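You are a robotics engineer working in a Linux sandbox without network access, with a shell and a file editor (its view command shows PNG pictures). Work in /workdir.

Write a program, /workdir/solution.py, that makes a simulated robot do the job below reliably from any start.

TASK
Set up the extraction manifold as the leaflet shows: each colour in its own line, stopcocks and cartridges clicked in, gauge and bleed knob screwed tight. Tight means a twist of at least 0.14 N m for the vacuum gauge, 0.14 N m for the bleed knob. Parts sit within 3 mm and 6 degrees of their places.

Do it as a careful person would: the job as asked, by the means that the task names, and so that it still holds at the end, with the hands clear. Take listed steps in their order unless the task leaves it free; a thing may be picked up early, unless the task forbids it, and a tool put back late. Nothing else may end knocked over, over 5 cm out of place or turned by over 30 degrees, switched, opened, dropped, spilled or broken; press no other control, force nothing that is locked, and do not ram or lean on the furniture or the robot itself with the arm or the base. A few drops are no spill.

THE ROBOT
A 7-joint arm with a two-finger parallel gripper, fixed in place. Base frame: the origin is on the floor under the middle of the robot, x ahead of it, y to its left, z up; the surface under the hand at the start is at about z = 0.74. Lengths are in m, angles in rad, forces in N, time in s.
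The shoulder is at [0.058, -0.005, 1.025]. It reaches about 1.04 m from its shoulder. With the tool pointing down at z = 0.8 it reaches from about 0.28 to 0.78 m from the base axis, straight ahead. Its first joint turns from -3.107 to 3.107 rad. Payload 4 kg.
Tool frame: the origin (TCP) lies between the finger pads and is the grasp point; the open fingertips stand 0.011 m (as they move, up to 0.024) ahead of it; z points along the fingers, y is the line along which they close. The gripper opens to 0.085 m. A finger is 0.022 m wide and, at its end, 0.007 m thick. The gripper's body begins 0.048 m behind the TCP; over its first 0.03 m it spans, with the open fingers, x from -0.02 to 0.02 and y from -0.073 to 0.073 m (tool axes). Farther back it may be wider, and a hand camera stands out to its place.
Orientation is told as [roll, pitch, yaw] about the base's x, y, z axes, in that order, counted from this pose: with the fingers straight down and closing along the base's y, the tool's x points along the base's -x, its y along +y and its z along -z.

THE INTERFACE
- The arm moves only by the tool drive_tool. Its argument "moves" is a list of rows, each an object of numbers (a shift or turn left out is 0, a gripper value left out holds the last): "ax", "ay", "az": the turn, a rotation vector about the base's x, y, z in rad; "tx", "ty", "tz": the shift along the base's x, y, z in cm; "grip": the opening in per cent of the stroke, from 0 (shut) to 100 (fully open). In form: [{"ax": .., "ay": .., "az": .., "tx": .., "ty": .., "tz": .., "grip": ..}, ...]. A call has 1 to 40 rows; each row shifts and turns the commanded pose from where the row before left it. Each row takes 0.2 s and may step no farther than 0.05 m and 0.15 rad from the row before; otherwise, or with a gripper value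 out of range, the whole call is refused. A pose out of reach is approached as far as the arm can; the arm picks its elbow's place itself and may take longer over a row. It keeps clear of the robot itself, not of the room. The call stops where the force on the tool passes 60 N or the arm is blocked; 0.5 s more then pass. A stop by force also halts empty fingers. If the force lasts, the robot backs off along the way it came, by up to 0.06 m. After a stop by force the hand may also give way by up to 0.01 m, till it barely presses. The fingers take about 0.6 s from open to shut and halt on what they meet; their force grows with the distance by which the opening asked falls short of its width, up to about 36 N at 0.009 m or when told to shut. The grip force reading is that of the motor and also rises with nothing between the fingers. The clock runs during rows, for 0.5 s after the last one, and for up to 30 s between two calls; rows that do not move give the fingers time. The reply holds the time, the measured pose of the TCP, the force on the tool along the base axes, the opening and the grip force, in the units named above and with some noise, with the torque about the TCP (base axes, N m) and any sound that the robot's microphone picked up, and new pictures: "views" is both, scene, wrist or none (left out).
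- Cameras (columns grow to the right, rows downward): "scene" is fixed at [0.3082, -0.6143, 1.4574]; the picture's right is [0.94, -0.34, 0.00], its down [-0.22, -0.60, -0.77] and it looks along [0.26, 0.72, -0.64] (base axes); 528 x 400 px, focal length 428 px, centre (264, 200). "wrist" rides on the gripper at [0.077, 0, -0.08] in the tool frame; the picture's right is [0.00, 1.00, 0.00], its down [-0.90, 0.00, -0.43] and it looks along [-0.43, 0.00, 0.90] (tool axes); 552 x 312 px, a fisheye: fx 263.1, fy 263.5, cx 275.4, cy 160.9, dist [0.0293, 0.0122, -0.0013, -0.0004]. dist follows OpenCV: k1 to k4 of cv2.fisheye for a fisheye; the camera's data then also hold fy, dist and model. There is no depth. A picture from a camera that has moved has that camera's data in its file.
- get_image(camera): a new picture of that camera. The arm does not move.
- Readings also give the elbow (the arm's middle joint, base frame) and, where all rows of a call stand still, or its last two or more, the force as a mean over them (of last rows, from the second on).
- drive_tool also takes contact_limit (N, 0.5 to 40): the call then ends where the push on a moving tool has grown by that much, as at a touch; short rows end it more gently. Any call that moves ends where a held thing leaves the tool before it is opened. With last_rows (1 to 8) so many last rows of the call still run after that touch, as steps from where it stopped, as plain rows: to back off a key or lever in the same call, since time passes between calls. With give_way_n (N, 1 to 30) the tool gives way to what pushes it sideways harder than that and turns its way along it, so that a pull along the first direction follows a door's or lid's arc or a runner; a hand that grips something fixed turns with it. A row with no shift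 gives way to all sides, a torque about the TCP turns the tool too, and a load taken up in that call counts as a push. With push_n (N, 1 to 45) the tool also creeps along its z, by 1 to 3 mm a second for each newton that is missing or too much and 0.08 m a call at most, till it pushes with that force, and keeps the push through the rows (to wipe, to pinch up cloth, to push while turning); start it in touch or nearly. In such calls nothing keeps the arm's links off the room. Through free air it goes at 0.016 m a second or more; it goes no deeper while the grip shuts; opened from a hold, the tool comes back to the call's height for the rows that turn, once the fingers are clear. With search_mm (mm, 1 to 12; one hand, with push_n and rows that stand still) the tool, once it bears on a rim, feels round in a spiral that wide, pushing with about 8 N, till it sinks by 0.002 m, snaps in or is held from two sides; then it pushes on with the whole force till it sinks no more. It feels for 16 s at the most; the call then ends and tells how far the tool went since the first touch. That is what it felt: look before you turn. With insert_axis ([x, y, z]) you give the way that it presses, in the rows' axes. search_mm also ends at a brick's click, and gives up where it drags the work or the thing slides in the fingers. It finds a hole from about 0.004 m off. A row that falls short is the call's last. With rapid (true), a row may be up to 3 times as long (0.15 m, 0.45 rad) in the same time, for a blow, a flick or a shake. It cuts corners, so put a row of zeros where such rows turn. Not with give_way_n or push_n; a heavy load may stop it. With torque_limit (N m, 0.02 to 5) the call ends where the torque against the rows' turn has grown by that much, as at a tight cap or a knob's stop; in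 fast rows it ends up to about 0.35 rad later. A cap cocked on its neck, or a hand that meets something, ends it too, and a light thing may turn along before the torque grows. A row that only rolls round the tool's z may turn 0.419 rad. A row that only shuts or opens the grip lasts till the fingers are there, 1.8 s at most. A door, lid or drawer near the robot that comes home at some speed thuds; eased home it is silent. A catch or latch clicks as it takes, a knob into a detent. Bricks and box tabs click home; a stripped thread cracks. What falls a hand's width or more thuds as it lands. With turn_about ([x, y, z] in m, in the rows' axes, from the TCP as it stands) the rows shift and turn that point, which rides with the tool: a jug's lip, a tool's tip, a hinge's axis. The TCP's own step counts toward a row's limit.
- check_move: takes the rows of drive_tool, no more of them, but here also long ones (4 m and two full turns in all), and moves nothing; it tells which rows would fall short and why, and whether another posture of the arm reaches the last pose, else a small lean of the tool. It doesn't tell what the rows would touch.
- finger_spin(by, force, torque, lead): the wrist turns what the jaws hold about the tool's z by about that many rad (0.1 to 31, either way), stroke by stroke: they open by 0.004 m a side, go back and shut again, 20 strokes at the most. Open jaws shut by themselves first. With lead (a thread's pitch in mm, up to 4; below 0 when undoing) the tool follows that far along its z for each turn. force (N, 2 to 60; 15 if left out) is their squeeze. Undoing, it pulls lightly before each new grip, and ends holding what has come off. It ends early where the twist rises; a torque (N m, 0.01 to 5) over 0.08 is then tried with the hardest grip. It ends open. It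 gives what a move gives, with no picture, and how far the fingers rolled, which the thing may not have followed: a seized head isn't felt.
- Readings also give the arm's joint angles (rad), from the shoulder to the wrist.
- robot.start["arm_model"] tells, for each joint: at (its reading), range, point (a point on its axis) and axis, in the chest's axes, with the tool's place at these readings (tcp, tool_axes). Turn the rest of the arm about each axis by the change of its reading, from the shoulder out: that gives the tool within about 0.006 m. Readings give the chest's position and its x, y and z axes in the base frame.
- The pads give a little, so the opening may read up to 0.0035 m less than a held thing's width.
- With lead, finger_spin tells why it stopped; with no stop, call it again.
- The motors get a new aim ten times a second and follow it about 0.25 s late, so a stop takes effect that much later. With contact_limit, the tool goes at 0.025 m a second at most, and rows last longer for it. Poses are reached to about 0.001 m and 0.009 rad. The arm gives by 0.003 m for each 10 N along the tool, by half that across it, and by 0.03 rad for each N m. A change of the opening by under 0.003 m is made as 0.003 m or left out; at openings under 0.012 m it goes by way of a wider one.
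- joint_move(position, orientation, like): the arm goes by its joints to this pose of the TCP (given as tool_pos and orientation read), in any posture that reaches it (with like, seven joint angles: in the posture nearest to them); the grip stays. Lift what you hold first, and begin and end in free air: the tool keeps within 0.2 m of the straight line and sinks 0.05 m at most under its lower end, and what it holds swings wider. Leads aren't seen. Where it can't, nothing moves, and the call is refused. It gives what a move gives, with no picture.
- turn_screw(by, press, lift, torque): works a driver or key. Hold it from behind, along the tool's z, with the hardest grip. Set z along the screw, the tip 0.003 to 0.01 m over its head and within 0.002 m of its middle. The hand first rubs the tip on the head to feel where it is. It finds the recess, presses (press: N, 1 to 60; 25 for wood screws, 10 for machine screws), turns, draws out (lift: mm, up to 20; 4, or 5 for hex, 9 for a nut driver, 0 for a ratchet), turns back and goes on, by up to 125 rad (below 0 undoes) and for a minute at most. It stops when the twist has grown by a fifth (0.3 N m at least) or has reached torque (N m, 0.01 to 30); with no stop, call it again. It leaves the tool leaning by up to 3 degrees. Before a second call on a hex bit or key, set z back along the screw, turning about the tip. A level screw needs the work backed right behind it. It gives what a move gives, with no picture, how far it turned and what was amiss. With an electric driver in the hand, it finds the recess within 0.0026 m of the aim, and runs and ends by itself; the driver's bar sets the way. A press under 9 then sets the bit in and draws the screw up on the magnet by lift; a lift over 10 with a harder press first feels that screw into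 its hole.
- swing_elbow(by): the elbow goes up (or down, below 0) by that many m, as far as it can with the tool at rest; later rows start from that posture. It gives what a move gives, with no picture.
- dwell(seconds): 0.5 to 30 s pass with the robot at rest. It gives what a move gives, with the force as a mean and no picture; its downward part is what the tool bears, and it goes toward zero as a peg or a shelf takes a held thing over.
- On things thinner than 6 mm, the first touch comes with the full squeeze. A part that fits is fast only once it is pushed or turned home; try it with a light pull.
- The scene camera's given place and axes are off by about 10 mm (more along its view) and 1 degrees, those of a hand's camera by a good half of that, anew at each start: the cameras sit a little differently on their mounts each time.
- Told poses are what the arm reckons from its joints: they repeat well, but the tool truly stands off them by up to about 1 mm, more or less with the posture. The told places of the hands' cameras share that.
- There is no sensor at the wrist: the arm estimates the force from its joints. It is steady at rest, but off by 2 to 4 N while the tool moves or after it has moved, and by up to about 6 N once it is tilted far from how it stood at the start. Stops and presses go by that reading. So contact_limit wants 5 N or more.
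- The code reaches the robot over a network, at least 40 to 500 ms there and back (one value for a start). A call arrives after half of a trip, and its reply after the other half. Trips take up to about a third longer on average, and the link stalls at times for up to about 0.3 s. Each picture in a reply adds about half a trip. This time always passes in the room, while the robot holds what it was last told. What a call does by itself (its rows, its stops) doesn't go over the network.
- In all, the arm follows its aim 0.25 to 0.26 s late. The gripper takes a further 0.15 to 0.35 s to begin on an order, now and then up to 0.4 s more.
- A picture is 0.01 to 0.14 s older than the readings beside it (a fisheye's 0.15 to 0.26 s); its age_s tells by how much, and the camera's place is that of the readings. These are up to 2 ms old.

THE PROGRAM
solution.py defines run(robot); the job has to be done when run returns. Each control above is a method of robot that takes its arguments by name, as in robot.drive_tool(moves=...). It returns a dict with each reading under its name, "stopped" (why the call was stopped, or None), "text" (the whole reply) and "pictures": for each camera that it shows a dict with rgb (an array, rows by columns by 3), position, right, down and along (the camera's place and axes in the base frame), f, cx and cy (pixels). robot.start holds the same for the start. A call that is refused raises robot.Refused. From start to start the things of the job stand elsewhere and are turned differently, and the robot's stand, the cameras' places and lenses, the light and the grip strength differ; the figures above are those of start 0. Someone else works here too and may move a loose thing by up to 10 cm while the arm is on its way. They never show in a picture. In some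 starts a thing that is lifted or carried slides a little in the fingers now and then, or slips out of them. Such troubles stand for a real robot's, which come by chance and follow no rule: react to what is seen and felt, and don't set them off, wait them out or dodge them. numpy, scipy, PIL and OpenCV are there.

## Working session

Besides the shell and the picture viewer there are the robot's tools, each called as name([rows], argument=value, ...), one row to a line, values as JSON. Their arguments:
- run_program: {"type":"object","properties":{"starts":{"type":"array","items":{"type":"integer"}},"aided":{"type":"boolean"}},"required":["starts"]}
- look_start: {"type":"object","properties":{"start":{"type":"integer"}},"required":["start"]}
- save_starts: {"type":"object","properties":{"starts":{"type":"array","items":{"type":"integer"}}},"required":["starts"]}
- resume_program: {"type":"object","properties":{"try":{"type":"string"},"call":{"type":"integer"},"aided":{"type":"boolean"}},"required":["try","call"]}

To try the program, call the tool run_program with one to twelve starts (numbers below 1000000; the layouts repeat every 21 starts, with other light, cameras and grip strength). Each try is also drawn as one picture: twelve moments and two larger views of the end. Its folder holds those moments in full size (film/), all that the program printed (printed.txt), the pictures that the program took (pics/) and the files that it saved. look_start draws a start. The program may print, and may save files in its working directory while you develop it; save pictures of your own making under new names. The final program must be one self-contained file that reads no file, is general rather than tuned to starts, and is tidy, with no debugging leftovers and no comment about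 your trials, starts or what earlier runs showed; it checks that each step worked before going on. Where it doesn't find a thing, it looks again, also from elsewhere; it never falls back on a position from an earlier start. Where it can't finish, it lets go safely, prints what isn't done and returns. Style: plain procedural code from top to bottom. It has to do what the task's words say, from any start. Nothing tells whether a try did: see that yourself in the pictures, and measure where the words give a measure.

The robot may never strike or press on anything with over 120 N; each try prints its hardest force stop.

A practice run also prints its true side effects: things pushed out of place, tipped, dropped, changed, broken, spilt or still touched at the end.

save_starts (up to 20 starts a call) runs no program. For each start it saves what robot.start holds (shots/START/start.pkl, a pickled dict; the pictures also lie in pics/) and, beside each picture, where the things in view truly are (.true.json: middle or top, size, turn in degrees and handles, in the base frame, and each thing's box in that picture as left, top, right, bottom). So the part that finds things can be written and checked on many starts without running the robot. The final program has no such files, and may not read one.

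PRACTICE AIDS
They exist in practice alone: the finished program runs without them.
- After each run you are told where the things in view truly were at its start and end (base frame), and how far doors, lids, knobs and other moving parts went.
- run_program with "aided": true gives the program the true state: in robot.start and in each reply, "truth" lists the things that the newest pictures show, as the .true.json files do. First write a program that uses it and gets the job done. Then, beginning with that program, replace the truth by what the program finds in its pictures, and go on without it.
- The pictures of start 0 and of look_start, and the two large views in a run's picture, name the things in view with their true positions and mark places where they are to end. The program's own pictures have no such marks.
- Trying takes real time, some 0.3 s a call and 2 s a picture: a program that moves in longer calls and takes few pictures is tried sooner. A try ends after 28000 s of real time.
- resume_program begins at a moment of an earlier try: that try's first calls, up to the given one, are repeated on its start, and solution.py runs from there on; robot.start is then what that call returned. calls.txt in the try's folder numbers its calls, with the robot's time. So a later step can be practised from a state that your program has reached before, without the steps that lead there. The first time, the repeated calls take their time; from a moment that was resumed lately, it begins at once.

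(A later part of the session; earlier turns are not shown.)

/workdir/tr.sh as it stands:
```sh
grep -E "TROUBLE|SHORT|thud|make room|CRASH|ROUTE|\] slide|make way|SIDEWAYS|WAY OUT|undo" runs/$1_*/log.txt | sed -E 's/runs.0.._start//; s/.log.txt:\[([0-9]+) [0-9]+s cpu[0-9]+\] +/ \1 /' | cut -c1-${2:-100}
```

run_program(starts=[2098,2102,2021,2088,2123,2050,2039,2110,2086,2014,2116,2030], aided=true)

```text
start 2098: the program ran to its end; ended at 2135 s after 774 calls; force stops 0; side effects: none; picture: runs/050_start2098/film.png
truly, at the start (base frame, m): glass vacuum chamber middle [0.619, 0.036, 0.794], turned -91.0 degrees; tube carrier middle [0.784, 0.293, 0.783], turned 101.0 degrees; chamber lid middle [0.385, 0.065, 0.76], turned 176.0 degrees; collection tube middle [0.578, 0.312, 0.784], turned -71.0 degrees; sample cup middle [0.669, -0.194, 0.77], turned 48.0 degrees; collection tube middle [0.548, 0.399, 0.784], turned -71.0 degrees; sample cup middle [0.327, -0.327, 0.764], turned -94.0 degrees; collection tube middle [0.593, 0.269, 0.784], turned -71.0 degrees; sample cup middle [0.514, -0.235, 0.764], turned 121.0 degrees; collection tube middle [0.563, 0.356, 0.784], turned -71.0 degrees; sample cup middle [0.494, -0.293, 0.764], turned 51.0 degrees; stopcock middle [0.346, -0.062, 0.746], turned 152.0 degrees; sorbent cartridge middle [0.548, 0.253, 0.779], turned -71.0 degrees; stopcock middle [0.453, -0.215, 0.746], turned 114.0 degrees; sorbent cartridge middle [0.533, 0.297, 0.779], turned -71.0 degrees; stopcock middle [0.491, -0.056, 0.746], turned 61.0 degrees
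truly, at the end (base frame, m): glass vacuum chamber middle [0.619, 0.036, 0.794], turned -91.0 degrees; tube carrier middle [0.612, 0.068, 0.794], turned -91.0 degrees; chamber lid middle [0.61, 0.069, 0.861], turned -91.0 degrees; sample cup middle [0.613, 0.141, 0.969], turned -163.0 degrees; sample cup middle [0.61, -0.004, 0.969], turned 41.0 degrees; sample cup middle [0.611, 0.1, 0.969], turned -105.0 degrees; sample cup middle [0.61, 0.035, 0.969], turned 79.0 degrees; stopcock middle [0.608, 0.141, 0.879], turned -91.0 degrees; sorbent cartridge middle [0.612, 0.141, 0.924], turned -136.0 degrees; stopcock middle [0.607, 0.101, 0.879], turned -91.0 degrees; sorbent cartridge middle [0.611, 0.101, 0.924], turned -76.0 degrees; stopcock middle [0.606, 0.037, 0.879], turned -91.0 degrees; sorbent cartridge middle [0.61, 0.036, 0.924], turned -31.0 degrees; stopcock middle [0.605, -0.003, 0.879], turned -91.0 degrees; sorbent cartridge middle [0.609, -0.004, 0.924], turned -167.0 degrees; vacuum gauge middle [0.641, -0.093, 0.836], turned 115.0 degrees
The manifold is set up.

start 2102: the program ran to its end; ended at 2190 s after 841 calls; force stops 0; side effects: none; picture: runs/050_start2102/film.png
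truly, at the start (base frame, m): glass vacuum chamber middle [0.637, 0.107, 0.794], turned -91.0 degrees; tube carrier middle [0.449, 0.374, 0.783], turned -165.0 degrees; chamber lid middle [0.437, 0.128, 0.76], turned -177.0 degrees; collection tube middle [0.677, 0.361, 0.784], turned -102.0 degrees; sample cup middle [0.432, -0.022, 0.764], turned 119.0 degrees; collection tube middle [0.696, 0.451, 0.784], turned -102.0 degrees; sample cup middle [0.485, -0.269, 0.764], turned -14.0 degrees; collection tube middle [0.668, 0.316, 0.784], turned -102.0 degrees; sample cup middle [0.711, -0.341, 0.764], turned -29.0 degrees; collection tube middle [0.687, 0.406, 0.784], turned -102.0 degrees; sample cup middle [0.541, -0.362, 0.764], turned -110.0 degrees; stopcock middle [0.597, -0.09, 0.746], turned -176.0 degrees; sorbent cartridge middle [0.621, 0.325, 0.779], turned -102.0 degrees; stopcock middle [0.5, -0.214, 0.746], turned 149.0 degrees; sorbent cartridge middle [0.63, 0.37, 0.779], turned -102.0 degrees; stopcock middle [0.713, -0.243, 0.746], turned -35.0 degrees
truly, at the end (base frame, m): glass vacuum chamber middle [0.637, 0.106, 0.794], turned -91.0 degrees; tube carrier middle [0.629, 0.137, 0.794], turned -90.0 degrees; chamber lid middle [0.628, 0.138, 0.861], turned -91.0 degrees; sample cup middle [0.627, 0.066, 0.969], turned -161.0 degrees; sample cup middle [0.628, 0.17, 0.969], turned 105.0 degrees; sample cup middle [0.628, 0.21, 0.969], turned 45.0 degrees; collection tube middle [0.63, 0.065, 0.797], turned -29.0 degrees; sample cup middle [0.627, 0.106, 0.969], turned -66.0 degrees; stopcock middle [0.625, 0.21, 0.879], turned -90.0 degrees; sorbent cartridge middle [0.629, 0.21, 0.924], turned -120.0 degrees; stopcock middle [0.625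, 0.17, 0.879], turned -91.0 degrees; sorbent cartridge middle [0.628, 0.17, 0.924], turned -75.0 degrees; stopcock middle [0.624, 0.106, 0.879], turned -92.0 degrees; sorbent cartridge middle [0.627, 0.106, 0.924], turned 179.0 degrees; stopcock middle [0.623, 0.066, 0.879], turned -90.0 degrees; sorbent cartridge middle [0.627, 0.066, 0.924], turned -65.0 degrees
The manifold is set up.

start 2021: the program ran to its end; ended at 2253 s after 852 calls; force stops 0; side effects: none; picture: runs/050_start2021/film.png
truly, at the start (base frame, m): glass vacuum chamber middle [0.609, 0.083, 0.794], turned 85.0 degrees; tube carrier middle [0.426, 0.342, 0.783], turned 135.0 degrees; chamber lid middle [0.35, 0.096, 0.76], turned -103.0 degrees; collection tube middle [0.694, 0.357, 0.784], turned -77.0 degrees; sample cup middle [0.487, -0.114, 0.764], turned -179.0 degrees; collection tube middle [0.674, 0.447, 0.784], turned -77.0 degrees; sample cup middle [0.646, -0.375, 0.764], turned 21.0 degrees; collection tube middle [0.704, 0.312, 0.784], turned -77.0 degrees; sample cup middle [0.687, -0.248, 0.754], turned -65.0 degrees; collection tube middle [0.684, 0.402, 0.784], turned -77.0 degrees; sample cup middle [0.488, -0.274, 0.764], turned 106.0 degrees; stopcock middle [0.461, -0.189, 0.746], turned -66.0 degrees; sorbent cartridge middle [0.657, 0.302, 0.779], turned -77.0 degrees; stopcock middle [0.421, -0.084, 0.75], turned 85.0 degrees; sorbent cartridge middle [0.647, 0.347, 0.779], turned -77.0 degrees; stopcock middle [0.379, -0.076, 0.75], turned 124.0 degrees
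truly, at the end (base frame, m): glass vacuum chamber middle [0.61, 0.084, 0.794], turned 85.0 degrees; tube carrier middle [0.614, 0.051, 0.794], turned 85.0 degrees; chamber lid middle [0.616, 0.052, 0.861], turned 84.0 degrees; sample cup middle [0.619, 0.084, 0.969], turned -154.0 degrees; sample cup middle [0.612, 0.019, 0.969], turned 165.0 degrees; sample cup middle [0.623, 0.124, 0.969], turned -133.0 degrees; sample cup middle [0.609, -0.02, 0.969], turned 130.0 degrees; stopcock middle [0.612, -0.02, 0.879], turned 84.0 degrees; sorbent cartridge middle [0.609, -0.02, 0.924], turned -153.0 degrees; stopcock middle [0.616, 0.02, 0.879], turned 85.0 degrees; sorbent cartridge middle [0.613, 0.02, 0.924], turned -95.0 degrees; stopcock middle [0.622, 0.083, 0.879], turned 84.0 degrees; sorbent cartridge middle [0.619, 0.084, 0.924], turned -138.0 degrees; stopcock middle [0.627, 0.123, 0.879], turned 84.0 degrees; sorbent cartridge middle [0.623, 0.124, 0.924], turned -33.0 degrees; vacuum gauge middle [0.598, 0.214, 0.836], turned -51.0 degrees
The manifold is set up.

start 2088: the program ran to its end; ended at 2049 s after 782 calls; force stops 0; side effects: none; picture: runs/050_start2088/film.png
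truly, at the start (base frame, m): glass vacuum chamber middle [0.6, 0.111, 0.794], turned -86.0 degrees; tube carrier middle [0.461, 0.4, 0.783], turned 119.0 degrees; chamber lid middle [0.363, 0.16, 0.76], turned 83.0 degrees; collection tube middle [0.7, 0.368, 0.784], turned -74.0 degrees; sample cup middle [0.472, 0.212, 0.764], turned -10.0 degrees; collection tube middle [0.675, 0.456, 0.784], turned -74.0 degrees; sample cup middle [0.466, 0.03, 0.764], turned 34.0 degrees; collection tube middle [0.712, 0.323, 0.784], turned -74.0 degrees; sample cup middle [0.654, -0.189, 0.764], turned -175.0 degrees; collection tube middle [0.687, 0.412, 0.784], turned -74.0 degrees; sample cup middle [0.415, -0.15, 0.764], turned -173.0 degrees; stopcock middle [0.416, -0.067, 0.746], turned 155.0 degrees; sorbent cartridge middle [0.666, 0.31, 0.779], turned -74.0 degrees; stopcock middle [0.486, -0.051, 0.746], turned 76.0 degrees; sorbent cartridge middle [0.654, 0.355, 0.779], turned -74.0 degrees; stopcock middle [0.656, -0.259, 0.746], turned 91.0 degrees
truly, at the end (base frame, m): glass vacuum chamber middle [0.6, 0.111, 0.794], turned -86.0 degrees; tube carrier middle [0.588, 0.14, 0.794], turned -86.0 degrees; chamber lid middle [0.588, 0.142, 0.861], turned -86.0 degrees; sample cup middle [0.585, 0.173, 0.969], turned -67.0 degrees; sample cup middle [0.59, 0.11, 0.969], turned 173.0 degrees; sample cup middle [0.583, 0.214, 0.969], turned -112.0 degrees; sample cup middle [0.593, 0.07, 0.969], turned -49.0 degrees; stopcock middle [0.579, 0.213, 0.879], turned -87.0 degrees; sorbent cartridge middle [0.583, 0.214, 0.924], turned -127.0 degrees; stopcock middle [0.582, 0.173, 0.879], turned -86.0 degrees; sorbent cartridge middle [0.585, 0.173, 0.924],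 turned -71.0 degrees; stopcock middle [0.586, 0.109, 0.879], turned -86.0 degrees; sorbent cartridge middle [0.59, 0.11, 0.924], turned -128.0 degrees; stopcock middle [0.589, 0.069, 0.879], turned -87.0 degrees; sorbent cartridge middle [0.593, 0.07, 0.924], turned -42.0 degrees; vacuum gauge middle [0.631, -0.016, 0.836], turned 151.0 degrees
The manifold is set up.

start 2123: the program ran to its end; ended at 2156 s after 818 calls; force stops 0; side effects: none; picture: runs/050_start2123/film.png
truly, at the start (base frame, m): glass vacuum chamber middle [0.637, 0.107, 0.794], turned -91.0 degrees; tube carrier middle [0.449, 0.374, 0.783], turned -165.0 degrees; chamber lid middle [0.437, 0.128, 0.76], turned -177.0 degrees; collection tube middle [0.677, 0.361, 0.784], turned -102.0 degrees; sample cup middle [0.432, -0.022, 0.764], turned 119.0 degrees; collection tube middle [0.696, 0.451, 0.784], turned -102.0 degrees; sample cup middle [0.485, -0.269, 0.764], turned -14.0 degrees; collection tube middle [0.668, 0.316, 0.784], turned -102.0 degrees; sample cup middle [0.711, -0.341, 0.764], turned -29.0 degrees; collection tube middle [0.687, 0.406, 0.784], turned -102.0 degrees; sample cup middle [0.541, -0.362, 0.764], turned -110.0 degrees; stopcock middle [0.597, -0.09, 0.746], turned -176.0 degrees; sorbent cartridge middle [0.621, 0.325, 0.779], turned -102.0 degrees; stopcock middle [0.5, -0.214, 0.746], turned 149.0 degrees; sorbent cartridge middle [0.63, 0.37, 0.779], turned -102.0 degrees; stopcock middle [0.713, -0.243, 0.746], turned -35.0 degrees
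truly, at the end (base frame, m): glass vacuum chamber middle [0.633, 0.118, 0.794], turned -92.0 degrees; tube carrier middle [0.626, 0.15, 0.794], turned -92.0 degrees; chamber lid middle [0.626, 0.149, 0.861], turned -92.0 degrees; sample cup middle [0.623, 0.078, 0.969], turned -169.0 degrees; sample cup middle [0.627, 0.181, 0.969], turned 104.0 degrees; sample cup middle [0.629, 0.221, 0.969], turned 43.0 degrees; collection tube middle [0.623, 0.077, 0.797], turned -47.0 degrees; sample cup middle [0.625, 0.118, 0.969], turned -82.0 degrees; stopcock middle [0.625, 0.221, 0.879], turned -92.0 degrees; sorbent cartridge middle [0.628, 0.221, 0.924], turned -138.0 degrees; stopcock middle [0.623, 0.181, 0.879], turned -92.0 degrees; sorbent cartridge middle [0.627, 0.181, 0.924], turned -75.0 degrees; stopcock middle [0.621, 0.117, 0.879], turned -92.0 degrees; sorbent cartridge middle [0.625, 0.117, 0.924], turned -152.0 degrees; stopcock middle [0.62, 0.077, 0.879], turned -92.0 degrees; sorbent cartridge middle [0.623, 0.077, 0.924], turned -64.0 degrees
The manifold is set up.

start 2050: the program ran to its end; ended at 2546 s after 854 calls; force stops 0; side effects: none; picture: runs/050_start2050/film.png
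truly, at the start (base frame, m): glass vacuum chamber middle [0.589, 0.128, 0.794], turned -90.0 degrees; tube carrier middle [0.432, 0.437, 0.783], turned 145.0 degrees; chamber lid middle [0.447, 0.206, 0.76], turned -94.0 degrees; collection tube middle [0.642, 0.389, 0.784], turned -109.0 degrees; sample cup middle [0.441, -0.068, 0.764], turned 150.0 degrees; collection tube middle [0.671, 0.477, 0.784], turned -109.0 degrees; sample cup middle [0.684, -0.007, 0.764], turned -76.0 degrees; collection tube middle [0.627, 0.346, 0.784], turned -109.0 degrees; sample cup middle [0.56, -0.303, 0.764], turned -55.0 degrees; collection tube middle [0.656, 0.433, 0.784], turned -109.0 degrees; sample cup middle [0.499, -0.136, 0.764], turned 171.0 degrees; stopcock middle [0.707, -0.124, 0.746], turned 88.0 degrees; sorbent cartridge middle [0.581, 0.361, 0.779], turned -109.0 degrees; stopcock middle [0.694, 0.061, 0.746], turned 34.0 degrees; sorbent cartridge middle [0.596, 0.405, 0.779], turned -109.0 degrees; stopcock middle [0.484, 0.023, 0.746], turned 5.0 degrees
truly, at the end (base frame, m): glass vacuum chamber middle [0.57, 0.126, 0.794], turned -90.0 degrees; tube carrier middle [0.561, 0.159, 0.794], turned -91.0 degrees; chamber lid middle [0.56, 0.158, 0.861], turned -90.0 degrees; sample cup middle [0.56, 0.086, 0.969], turned -105.0 degrees; sample cup middle [0.561, 0.191, 0.969], turned 59.0 degrees; sample cup middle [0.56, 0.126, 0.969], turned -41.0 degrees; collection tube middle [0.56, 0.087, 0.797], turned 134.0 degrees; sample cup middle [0.56, 0.231, 0.969], turned -144.0 degrees; stopcock middle [0.557, 0.23, 0.879], turned -90.0 degrees; sorbent cartridge middle [0.561, 0.23, 0.924], turned -122.0 degrees; stopcock middle [0.557, 0.19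, 0.879], turned -90.0 degrees; sorbent cartridge middle [0.56, 0.19, 0.924], turned -77.0 degrees; stopcock middle [0.556, 0.126, 0.879], turned -90.0 degrees; sorbent cartridge middle [0.56, 0.126, 0.924], turned -134.0 degrees; stopcock middle [0.556, 0.086, 0.879], turned -91.0 degrees; sorbent cartridge middle [0.56, 0.086, 0.924], turned -89.0 degrees
The manifold is set up.

start 2039: the program ran to its end; ended at 2120 s after 818 calls; force stops 0; side effects: none; picture: runs/050_start2039/film.png
truly, at the start (base frame, m): glass vacuum chamber middle [0.637, 0.107, 0.794], turned -91.0 degrees; tube carrier middle [0.449, 0.374, 0.783], turned -165.0 degrees; chamber lid middle [0.437, 0.128, 0.76], turned -177.0 degrees; collection tube middle [0.677, 0.361, 0.784], turned -102.0 degrees; sample cup middle [0.432, -0.022, 0.764], turned 119.0 degrees; collection tube middle [0.696, 0.451, 0.784], turned -102.0 degrees; sample cup middle [0.485, -0.269, 0.764], turned -14.0 degrees; collection tube middle [0.668, 0.316, 0.784], turned -102.0 degrees; sample cup middle [0.711, -0.341, 0.764], turned -29.0 degrees; collection tube middle [0.687, 0.406, 0.784], turned -102.0 degrees; sample cup middle [0.541, -0.362, 0.764], turned -110.0 degrees; stopcock middle [0.597, -0.09, 0.746], turned -176.0 degrees; sorbent cartridge middle [0.621, 0.325, 0.779], turned -102.0 degrees; stopcock middle [0.5, -0.214, 0.746], turned 149.0 degrees; sorbent cartridge middle [0.63, 0.37, 0.779], turned -102.0 degrees; stopcock middle [0.713, -0.243, 0.746], turned -35.0 degrees
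truly, at the end (base frame, m): glass vacuum chamber middle [0.638, 0.107, 0.794], turned -91.0 degrees; tube carrier middle [0.63, 0.138, 0.794], turned -90.0 degrees; chamber lid middle [0.629, 0.139, 0.861], turned -90.0 degrees; sample cup middle [0.629, 0.108, 0.969], turned 133.0 degrees; sample cup middle [0.629, 0.172, 0.969], turned 106.0 degrees; sample cup middle [0.63, 0.212, 0.969], turned 0.0 degrees; sample cup middle [0.629, 0.068, 0.969], turned -5.0 degrees; stopcock middle [0.626, 0.211, 0.879], turned -90.0 degrees; sorbent cartridge middle [0.63, 0.211, 0.924], turned -119.0 degrees; stopcock middle [0.626, 0.171, 0.879], turned -91.0 degrees; sorbent cartridge middle [0.629, 0.171, 0.924], turned -75.0 degrees; stopcock middle [0.625, 0.107, 0.879], turned -90.0 degrees; sorbent cartridge middle [0.629, 0.107, 0.924], turned -150.0 degrees; stopcock middle [0.625, 0.067, 0.879], turned -91.0 degrees; sorbent cartridge middle [0.629, 0.067, 0.924], turned -78.0 degrees; vacuum gauge middle [0.659, -0.022, 0.836], turned -4.0 degrees
The manifold is set up.

start 2110: the program ran to its end; ended at 2503 s after 858 calls; force stops 0; side effects: none; picture: runs/050_start2110/film.png
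truly, at the start (base frame, m): glass vacuum chamber middle [0.578, 0.138, 0.794], turned -91.0 degrees; tube carrier middle [0.463, 0.468, 0.783], turned 60.0 degrees; chamber lid middle [0.449, 0.225, 0.76], turned -91.0 degrees; collection tube middle [0.674, 0.409, 0.784], turned -88.0 degrees; sample cup middle [0.475, -0.239, 0.764], turned 13.0 degrees; collection tube middle [0.671, 0.501, 0.784], turned -88.0 degrees; sample cup middle [0.617, -0.011, 0.754], turned -180.0 degrees; collection tube middle [0.675, 0.363, 0.784], turned -88.0 degrees; sample cup middle [0.471, -0.173, 0.764], turned -90.0 degrees; collection tube middle [0.672, 0.455, 0.784], turned -88.0 degrees; sample cup middle [0.504, -0.087, 0.764], turned 128.0 degrees; stopcock middle [0.341, 0.078, 0.746], turned -148.0 degrees; sorbent cartridge middle [0.627, 0.362, 0.779], turned -88.0 degrees; stopcock middle [0.495, -0.315, 0.746], turned -149.0 degrees; sorbent cartridge middle [0.626, 0.408, 0.779], turned -88.0 degrees; stopcock middle [0.672, 0.063, 0.746], turned 101.0 degrees
truly, at the end (base frame, m): glass vacuum chamber middle [0.568, 0.127, 0.794], turned -101.0 degrees; tube carrier middle [0.564, 0.159, 0.794], turned -102.0 degrees; chamber lid middle [0.566, 0.16, 0.861], turned -101.0 degrees; sample cup middle [0.579, 0.231, 0.969], turned 62.0 degrees; sample cup middle [0.552, 0.089, 0.969], turned -99.0 degrees; sample cup middle [0.561, 0.129, 0.969], turned -40.0 degrees; sample cup middle [0.571, 0.19, 0.969], turned -78.0 degrees; stopcock middle [0.576, 0.231, 0.879], turned -101.0 degrees; sorbent cartridge middle [0.579, 0.231, 0.924], turned -131.0 degrees; stopcock middle [0.568, 0.192, 0.879], turned -101.0 degrees; sorbent cartridge middle [0.571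, 0.191, 0.924], turned -87.0 degrees; stopcock middle [0.556, 0.129, 0.879], turned -101.0 degrees; stopcock middle [0.548, 0.09, 0.879], turned -101.0 degrees; sorbent cartridge middle [0.552, 0.089, 0.924], turned -73.0 degrees; vacuum gauge middle [0.565, -0.003, 0.836], turned 14.0 degrees; bleed knob middle [0.498, 0.01, 0.835], turned -37.0 degrees
The manifold is set up.

start 2086: the program ran to its end; ended at 2240 s after 803 calls; force stops 0; side effects: none; picture: runs/050_start2086/film.png
truly, at the start (base frame, m): glass vacuum chamber middle [0.597, 0.188, 0.794], turned 82.0 degrees; tube carrier middle [0.399, 0.443, 0.783], turned 7.0 degrees; chamber lid middle [0.45, 0.21, 0.76], turned -90.0 degrees; collection tube middle [0.607, 0.437, 0.784], turned -116.0 degrees; sample cup middle [0.326, -0.047, 0.764], turned 17.0 degrees; collection tube middle [0.648, 0.52, 0.784], turned -116.0 degrees; sample cup middle [0.486, -0.18, 0.764], turned -123.0 degrees; collection tube middle [0.587, 0.396, 0.784], turned -116.0 degrees; sample cup middle [0.514, -0.054, 0.764], turned 66.0 degrees; collection tube middle [0.628, 0.478, 0.784], turned -116.0 degrees; sample cup middle [0.675, -0.081, 0.764], turned 108.0 degrees; stopcock middle [0.549, -0.006, 0.746], turned -133.0 degrees; sorbent cartridge middle [0.544, 0.417, 0.779], turned -116.0 degrees; stopcock middle [0.471, -0.103, 0.746], turned 47.0 degrees; sorbent cartridge middle [0.564, 0.458, 0.779], turned -116.0 degrees; stopcock middle [0.396, 0.052, 0.746], turned 27.0 degrees
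truly, at the end (base frame, m): glass vacuum chamber middle [0.597, 0.169, 0.794], turned 95.0 degrees; tube carrier middle [0.608, 0.138, 0.794], turned 95.0 degrees; chamber lid middle [0.608, 0.139, 0.861], turned 95.0 degrees; sample cup middle [0.603, 0.212, 0.969], turned 127.0 degrees; sample cup middle [0.606, 0.172, 0.969], turned -73.0 degrees; sample cup middle [0.614, 0.067, 0.969], turned 71.0 degrees; sample cup middle [0.611, 0.107, 0.969], turned -98.0 degrees; stopcock middle [0.617, 0.068, 0.879], turned 94.0 degrees; sorbent cartridge middle [0.614, 0.068, 0.924], turned -160.0 degrees; stopcock middle [0.614, 0.108, 0.879], turned 94.0 degrees; sorbent cartridge middle [0.611, 0.108, 0.924], turned -85.0 degrees; stopcock middle [0.609, 0.172, 0.879], turned 95.0 degrees; sorbent cartridge middle [0.606, 0.172, 0.924], turned -145.0 degrees; stopcock middle [0.605, 0.212, 0.879], turned 95.0 degrees; sorbent cartridge middle [0.602, 0.211, 0.924], turned -86.0 degrees; vacuum gauge middle [0.563, 0.295, 0.836], turned -115.0 degrees
The manifold is set up.

start 2014: the program ran to its end; ended at 2073 s after 808 calls; force stops 0; side effects: none; picture: runs/050_start2014/film.png
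truly, at the start (base frame, m): glass vacuum chamber middle [0.619, 0.036, 0.794], turned -91.0 degrees; tube carrier middle [0.784, 0.293, 0.783], turned 101.0 degrees; chamber lid middle [0.385, 0.065, 0.76], turned 176.0 degrees; collection tube middle [0.578, 0.312, 0.784], turned -71.0 degrees; sample cup middle [0.669, -0.194, 0.77], turned 48.0 degrees; collection tube middle [0.548, 0.399, 0.784], turned -71.0 degrees; sample cup middle [0.327, -0.327, 0.764], turned -94.0 degrees; collection tube middle [0.593, 0.269, 0.784], turned -71.0 degrees; sample cup middle [0.514, -0.235, 0.764], turned 121.0 degrees; collection tube middle [0.563, 0.356, 0.784], turned -71.0 degrees; sample cup middle [0.494, -0.293, 0.764], turned 51.0 degrees; stopcock middle [0.346, -0.062, 0.746], turned 152.0 degrees; sorbent cartridge middle [0.548, 0.253, 0.779], turned -71.0 degrees; stopcock middle [0.453, -0.215, 0.746], turned 114.0 degrees; sorbent cartridge middle [0.533, 0.296, 0.779], turned -71.0 degrees; stopcock middle [0.491, -0.056, 0.746], turned 61.0 degrees
truly, at the end (base frame, m): glass vacuum chamber middle [0.619, 0.036, 0.794], turned -91.0 degrees; tube carrier middle [0.612, 0.068, 0.794], turned -91.0 degrees; chamber lid middle [0.611, 0.068, 0.861], turned -91.0 degrees; sample cup middle [0.611, 0.036, 0.969], turned 1.0 degrees; sample cup middle [0.609, -0.003, 0.969], turned 26.0 degrees; sample cup middle [0.611, 0.101, 0.969], turned -120.0 degrees; sample cup middle [0.612, 0.14, 0.969], turned 125.0 degrees; stopcock middle [0.609, 0.141, 0.879], turned -91.0 degrees; sorbent cartridge middle [0.612, 0.141, 0.924], turned -137.0 degrees; stopcock middle [0.608, 0.101, 0.879], turned -92.0 degrees; sorbent cartridge middle [0.611, 0.101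, 0.924], turned -76.0 degrees; stopcock middle [0.606, 0.037, 0.879], turned -92.0 degrees; sorbent cartridge middle [0.61, 0.036, 0.924], turned -136.0 degrees; stopcock middle [0.606, -0.003, 0.879], turned -91.0 degrees; sorbent cartridge middle [0.609, -0.004, 0.924], turned -168.0 degrees; vacuum gauge middle [0.641, -0.093, 0.836], turned 115.0 degrees
The manifold is set up.

start 2116: the program ran to its end; ended at 2074 s after 761 calls; force stops 0; side effects: none; picture: runs/050_start2116/film.png
truly, at the start (base frame, m): glass vacuum chamber middle [0.59, 0.061, 0.794], turned -92.0 degrees; tube carrier middle [0.387, 0.322, 0.783], turned 157.0 degrees; chamber lid middle [0.391, 0.027, 0.76], turned 175.0 degrees; collection tube middle [0.661, 0.339, 0.784], turned -62.0 degrees; sample cup middle [0.394, -0.351, 0.764], turned 58.0 degrees; collection tube middle [0.617, 0.42, 0.784], turned -62.0 degrees; sample cup middle [0.58, -0.131, 0.764], turned 16.0 degrees; collection tube middle [0.683, 0.299, 0.784], turned -62.0 degrees; sample cup middle [0.318, -0.133, 0.764], turned 72.0 degrees; collection tube middle [0.639, 0.38, 0.784], turned -62.0 degrees; sample cup middle [0.661, -0.427, 0.764], turned 143.0 degrees; stopcock middle [0.467, -0.341, 0.746], turned 158.0 degrees; sorbent cartridge middle [0.641, 0.276, 0.779], turned -62.0 degrees; stopcock middle [0.462, -0.192, 0.746], turned 77.0 degrees; sorbent cartridge middle [0.619, 0.316, 0.779], turned -62.0 degrees; stopcock middle [0.438, -0.272, 0.746], turned 85.0 degrees
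truly, at the end (base frame, m): glass vacuum chamber middle [0.59, 0.061, 0.794], turned -92.0 degrees; tube carrier middle [0.582, 0.092, 0.794], turned -92.0 degrees; chamber lid middle [0.581, 0.093, 0.861], turned -92.0 degrees; collection tube middle [0.584, 0.164, 0.797], turned 58.0 degrees; sample cup middle [0.58, 0.02, 0.969], turned 176.0 degrees; sample cup middle [0.583, 0.125, 0.969], turned 179.0 degrees; sample cup middle [0.581, 0.061, 0.969], turned 101.0 degrees; sample cup middle [0.584, 0.165, 0.969], turned -144.0 degrees; stopcock middle [0.58, 0.165, 0.879], turned -92.0 degrees; sorbent cartridge middle [0.584, 0.165, 0.924], turned -124.0 degrees; stopcock middle [0.579, 0.125, 0.879], turned -93.0 degrees; sorbent cartridge middle [0.583, 0.125, 0.924], turned 27.0 degrees; stopcock middle [0.577, 0.061, 0.879], turned -91.0 degrees; sorbent cartridge middle [0.581, 0.061, 0.924], turned -32.0 degrees; stopcock middle [0.575, 0.021, 0.879], turned -93.0 degrees; sorbent cartridge middle [0.579, 0.021, 0.924], turned -32.0 degrees
The manifold is set up.

start 2030: the program ran to its end; ended at 2311 s after 868 calls; force stops 0; side effects: none; picture: runs/050_start2030/film.png
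truly, at the start (base frame, m): glass vacuum chamber middle [0.628, -0.003, 0.794], turned -92.0 degrees; tube carrier middle [0.378, 0.236, 0.783], turned 16.0 degrees; chamber lid middle [0.434, -0.015, 0.76], turned -90.0 degrees; collection tube middle [0.621, 0.231, 0.784], turned -96.0 degrees; sample cup middle [0.474, -0.33, 0.764], turned -94.0 degrees; collection tube middle [0.631, 0.323, 0.784], turned -96.0 degrees; sample cup middle [0.526, -0.087, 0.764], turned 93.0 degrees; collection tube middle [0.617, 0.185, 0.784], turned -96.0 degrees; sample cup middle [0.347, -0.159, 0.764], turned -126.0 degrees; collection tube middle [0.626, 0.277, 0.784], turned -96.0 degrees; sample cup middle [0.347, -0.291, 0.764], turned -168.0 degrees; stopcock middle [0.57, -0.362, 0.748], turned -102.0 degrees; sorbent cartridge middle [0.569, 0.191, 0.779], turned -96.0 degrees; stopcock middle [0.649, -0.22, 0.746], turned 111.0 degrees; sorbent cartridge middle [0.574, 0.236, 0.779], turned -96.0 degrees; stopcock middle [0.646, -0.183, 0.746], turned 135.0 degrees
truly, at the end (base frame, m): glass vacuum chamber middle [0.563, -0.004, 0.794], turned -104.0 degrees; tube carrier middle [0.562, 0.027, 0.794], turned -104.0 degrees; chamber lid middle [0.562, 0.028, 0.861], turned -104.0 degrees; sample cup middle [0.57, 0.058, 0.969], turned 27.0 degrees; sample cup middle [0.58, 0.097, 0.969], turned 4.0 degrees; sample cup middle [0.545, -0.042, 0.969], turned -35.0 degrees; sample cup middle [0.555, -0.004, 0.969], turned -122.0 degrees; stopcock middle [0.577, 0.098, 0.879], turned -104.0 degrees; sorbent cartridge middle [0.58, 0.097, 0.924], turned -164.0 degrees; stopcock middle [0.567, 0.059, 0.879], turned -105.0 degrees; sorbent cartridge middle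 [0.57, 0.059, 0.924], turned -90.0 degrees; stopcock middle [0.551, -0.003, 0.879], turned -104.0 degrees; sorbent cartridge middle [0.555, -0.003, 0.924], turned -136.0 degrees; stopcock middle [0.541, -0.041, 0.879], turned -105.0 degrees; sorbent cartridge middle [0.545, -0.042, 0.924], turned -74.0 degrees; vacuum gauge middle [0.553, -0.135, 0.836], turned -105.0 degrees
The manifold is set up.
```

```bash
cd /workdir && ls && wc -l src/*.py solution.py && sh tr.sh 050 2>&1 | tail -80
```

```text
ba0.py
bench.py
build.py
cam.py
ch12.npy
crop.py
dev.py
e1.py
ed.py
ex.py
exp.py
lg.py
lib0.py
lib1.py
m1.py
m2.py
m3.py
m4.py
m5.py
meas.py
mont.py
mos.py
mount12.npy
pa.py
par.sh
pb.py
pc.py
pd.py
pics
plan.py
runs
seq.py
shots
solution.py
src
src_030
src_034
src_037
src_038
src_042
start0
sv.py
t1.py
t10.py
t11.py
t12.py
t13.py
t14.py
t15.py
t16.py
t17.py
t18.py
t19.py
t2.py
t20.py
t21.py
t22.py
t23.py
t24.py
t25.py
t26.py
t27.py
t28.py
t29.py
t3.py
t30.py
t31.py
t32.py
t33.py
t34.py
t35.py
t36.py
t37.py
t38.py
t39.py
t4.py
t40.py
t41.py
t42.py
t43.py
t44.py
t45.py
t46.py
t47.py
t48.py
t49.py
t5.py
t50.py
t51.py
t52.py
t53.py
t54.py
t55.py
t56.py
t57.py
t58.py
t59.py
t6.py
t60.py
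t61.py
t7.py
t8.py
t9.py
tr.sh
tune.py
v
vf.py
x1.py
x2.py
zoom.py
   328 src/a_shapes.py
   157 src/b_vision.py
   249 src/c_search.py
   271 src/d_motion.py
   221 src/e_things.py
   678 src/f_job.py
    60 src/z_debug.py
  1964 solution.py
  3928 total
2014 61 make room early [('stopcock', 2)]
2021 59 make room early [('stopcock', 3)]
2021 464 TROUBLE ('stopcock', 2) it slipped out of the fingers
2021 499 TROUBLE ('stopcock', 2) it slipped out of the fingers
2030 61 make way ('lid',) 4 [0.56 0.03] -1.837
2030 84 make way ('cup', 0) 4 [0.56 0.03] -1.837
2030 109 slide 4 [0.62 0.03] -1.597 [0.56 0.03] -1.837 [ 0.02 -0.04  0.11]
2030 124 make room early [('stopcock', 2)]
2039 66 make room early [('stopcock', 0)]
2050 61 slide 2 [0.58 0.16] -1.570 [0.56 0.16] -1.570 [ 0.02 -0.04  0.11]
2050 76 make room early [('stopcock', 1), ('stopcock', 2), ('stopcock', 3)]
2050 102 make room early [('stopcock', 2), ('stopcock', 3)]
2050 129 make room early [('stopcock', 3)]
2086 61 slide 2 [0.6  0.16] 1.434 [0.62 0.14] 1.554 [0.02 0.04 0.11]
2086 76 slide 2 [0.61 0.14] 1.563 [0.61 0.14] 1.683 [0.02 0.04 0.11]
2098 80 make room early [('stopcock', 2)]
2102 61 make room early [('stopcock', 0)]
2102 406 HEARD ['heard: thud']
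2102 406 TROUBLE ('stopcock', 1) it slipped out of the fingers
2110 68 make way ('cup', 3) 1 [0.57 0.17] -1.592
2110 82 WAY OUT [ 0.   -0.02  0.  ]
2110 95 slide 3 [0.57 0.17] -1.591 [0.57 0.15] -1.831 [ 0.02 -0.04  0.11]
2110 119 slide 2 [0.57 0.16] -1.669 [0.57 0.16] -1.789 [ 0.02 -0.04  0.11]
2110 133 make room early [('stopcock', 2)]
2123 61 slide 2 [0.63 0.14] -1.579 [0.63 0.16] -1.579 [ 0.02 -0.04  0.11]
2123 76 make room early [('stopcock', 0)]
```

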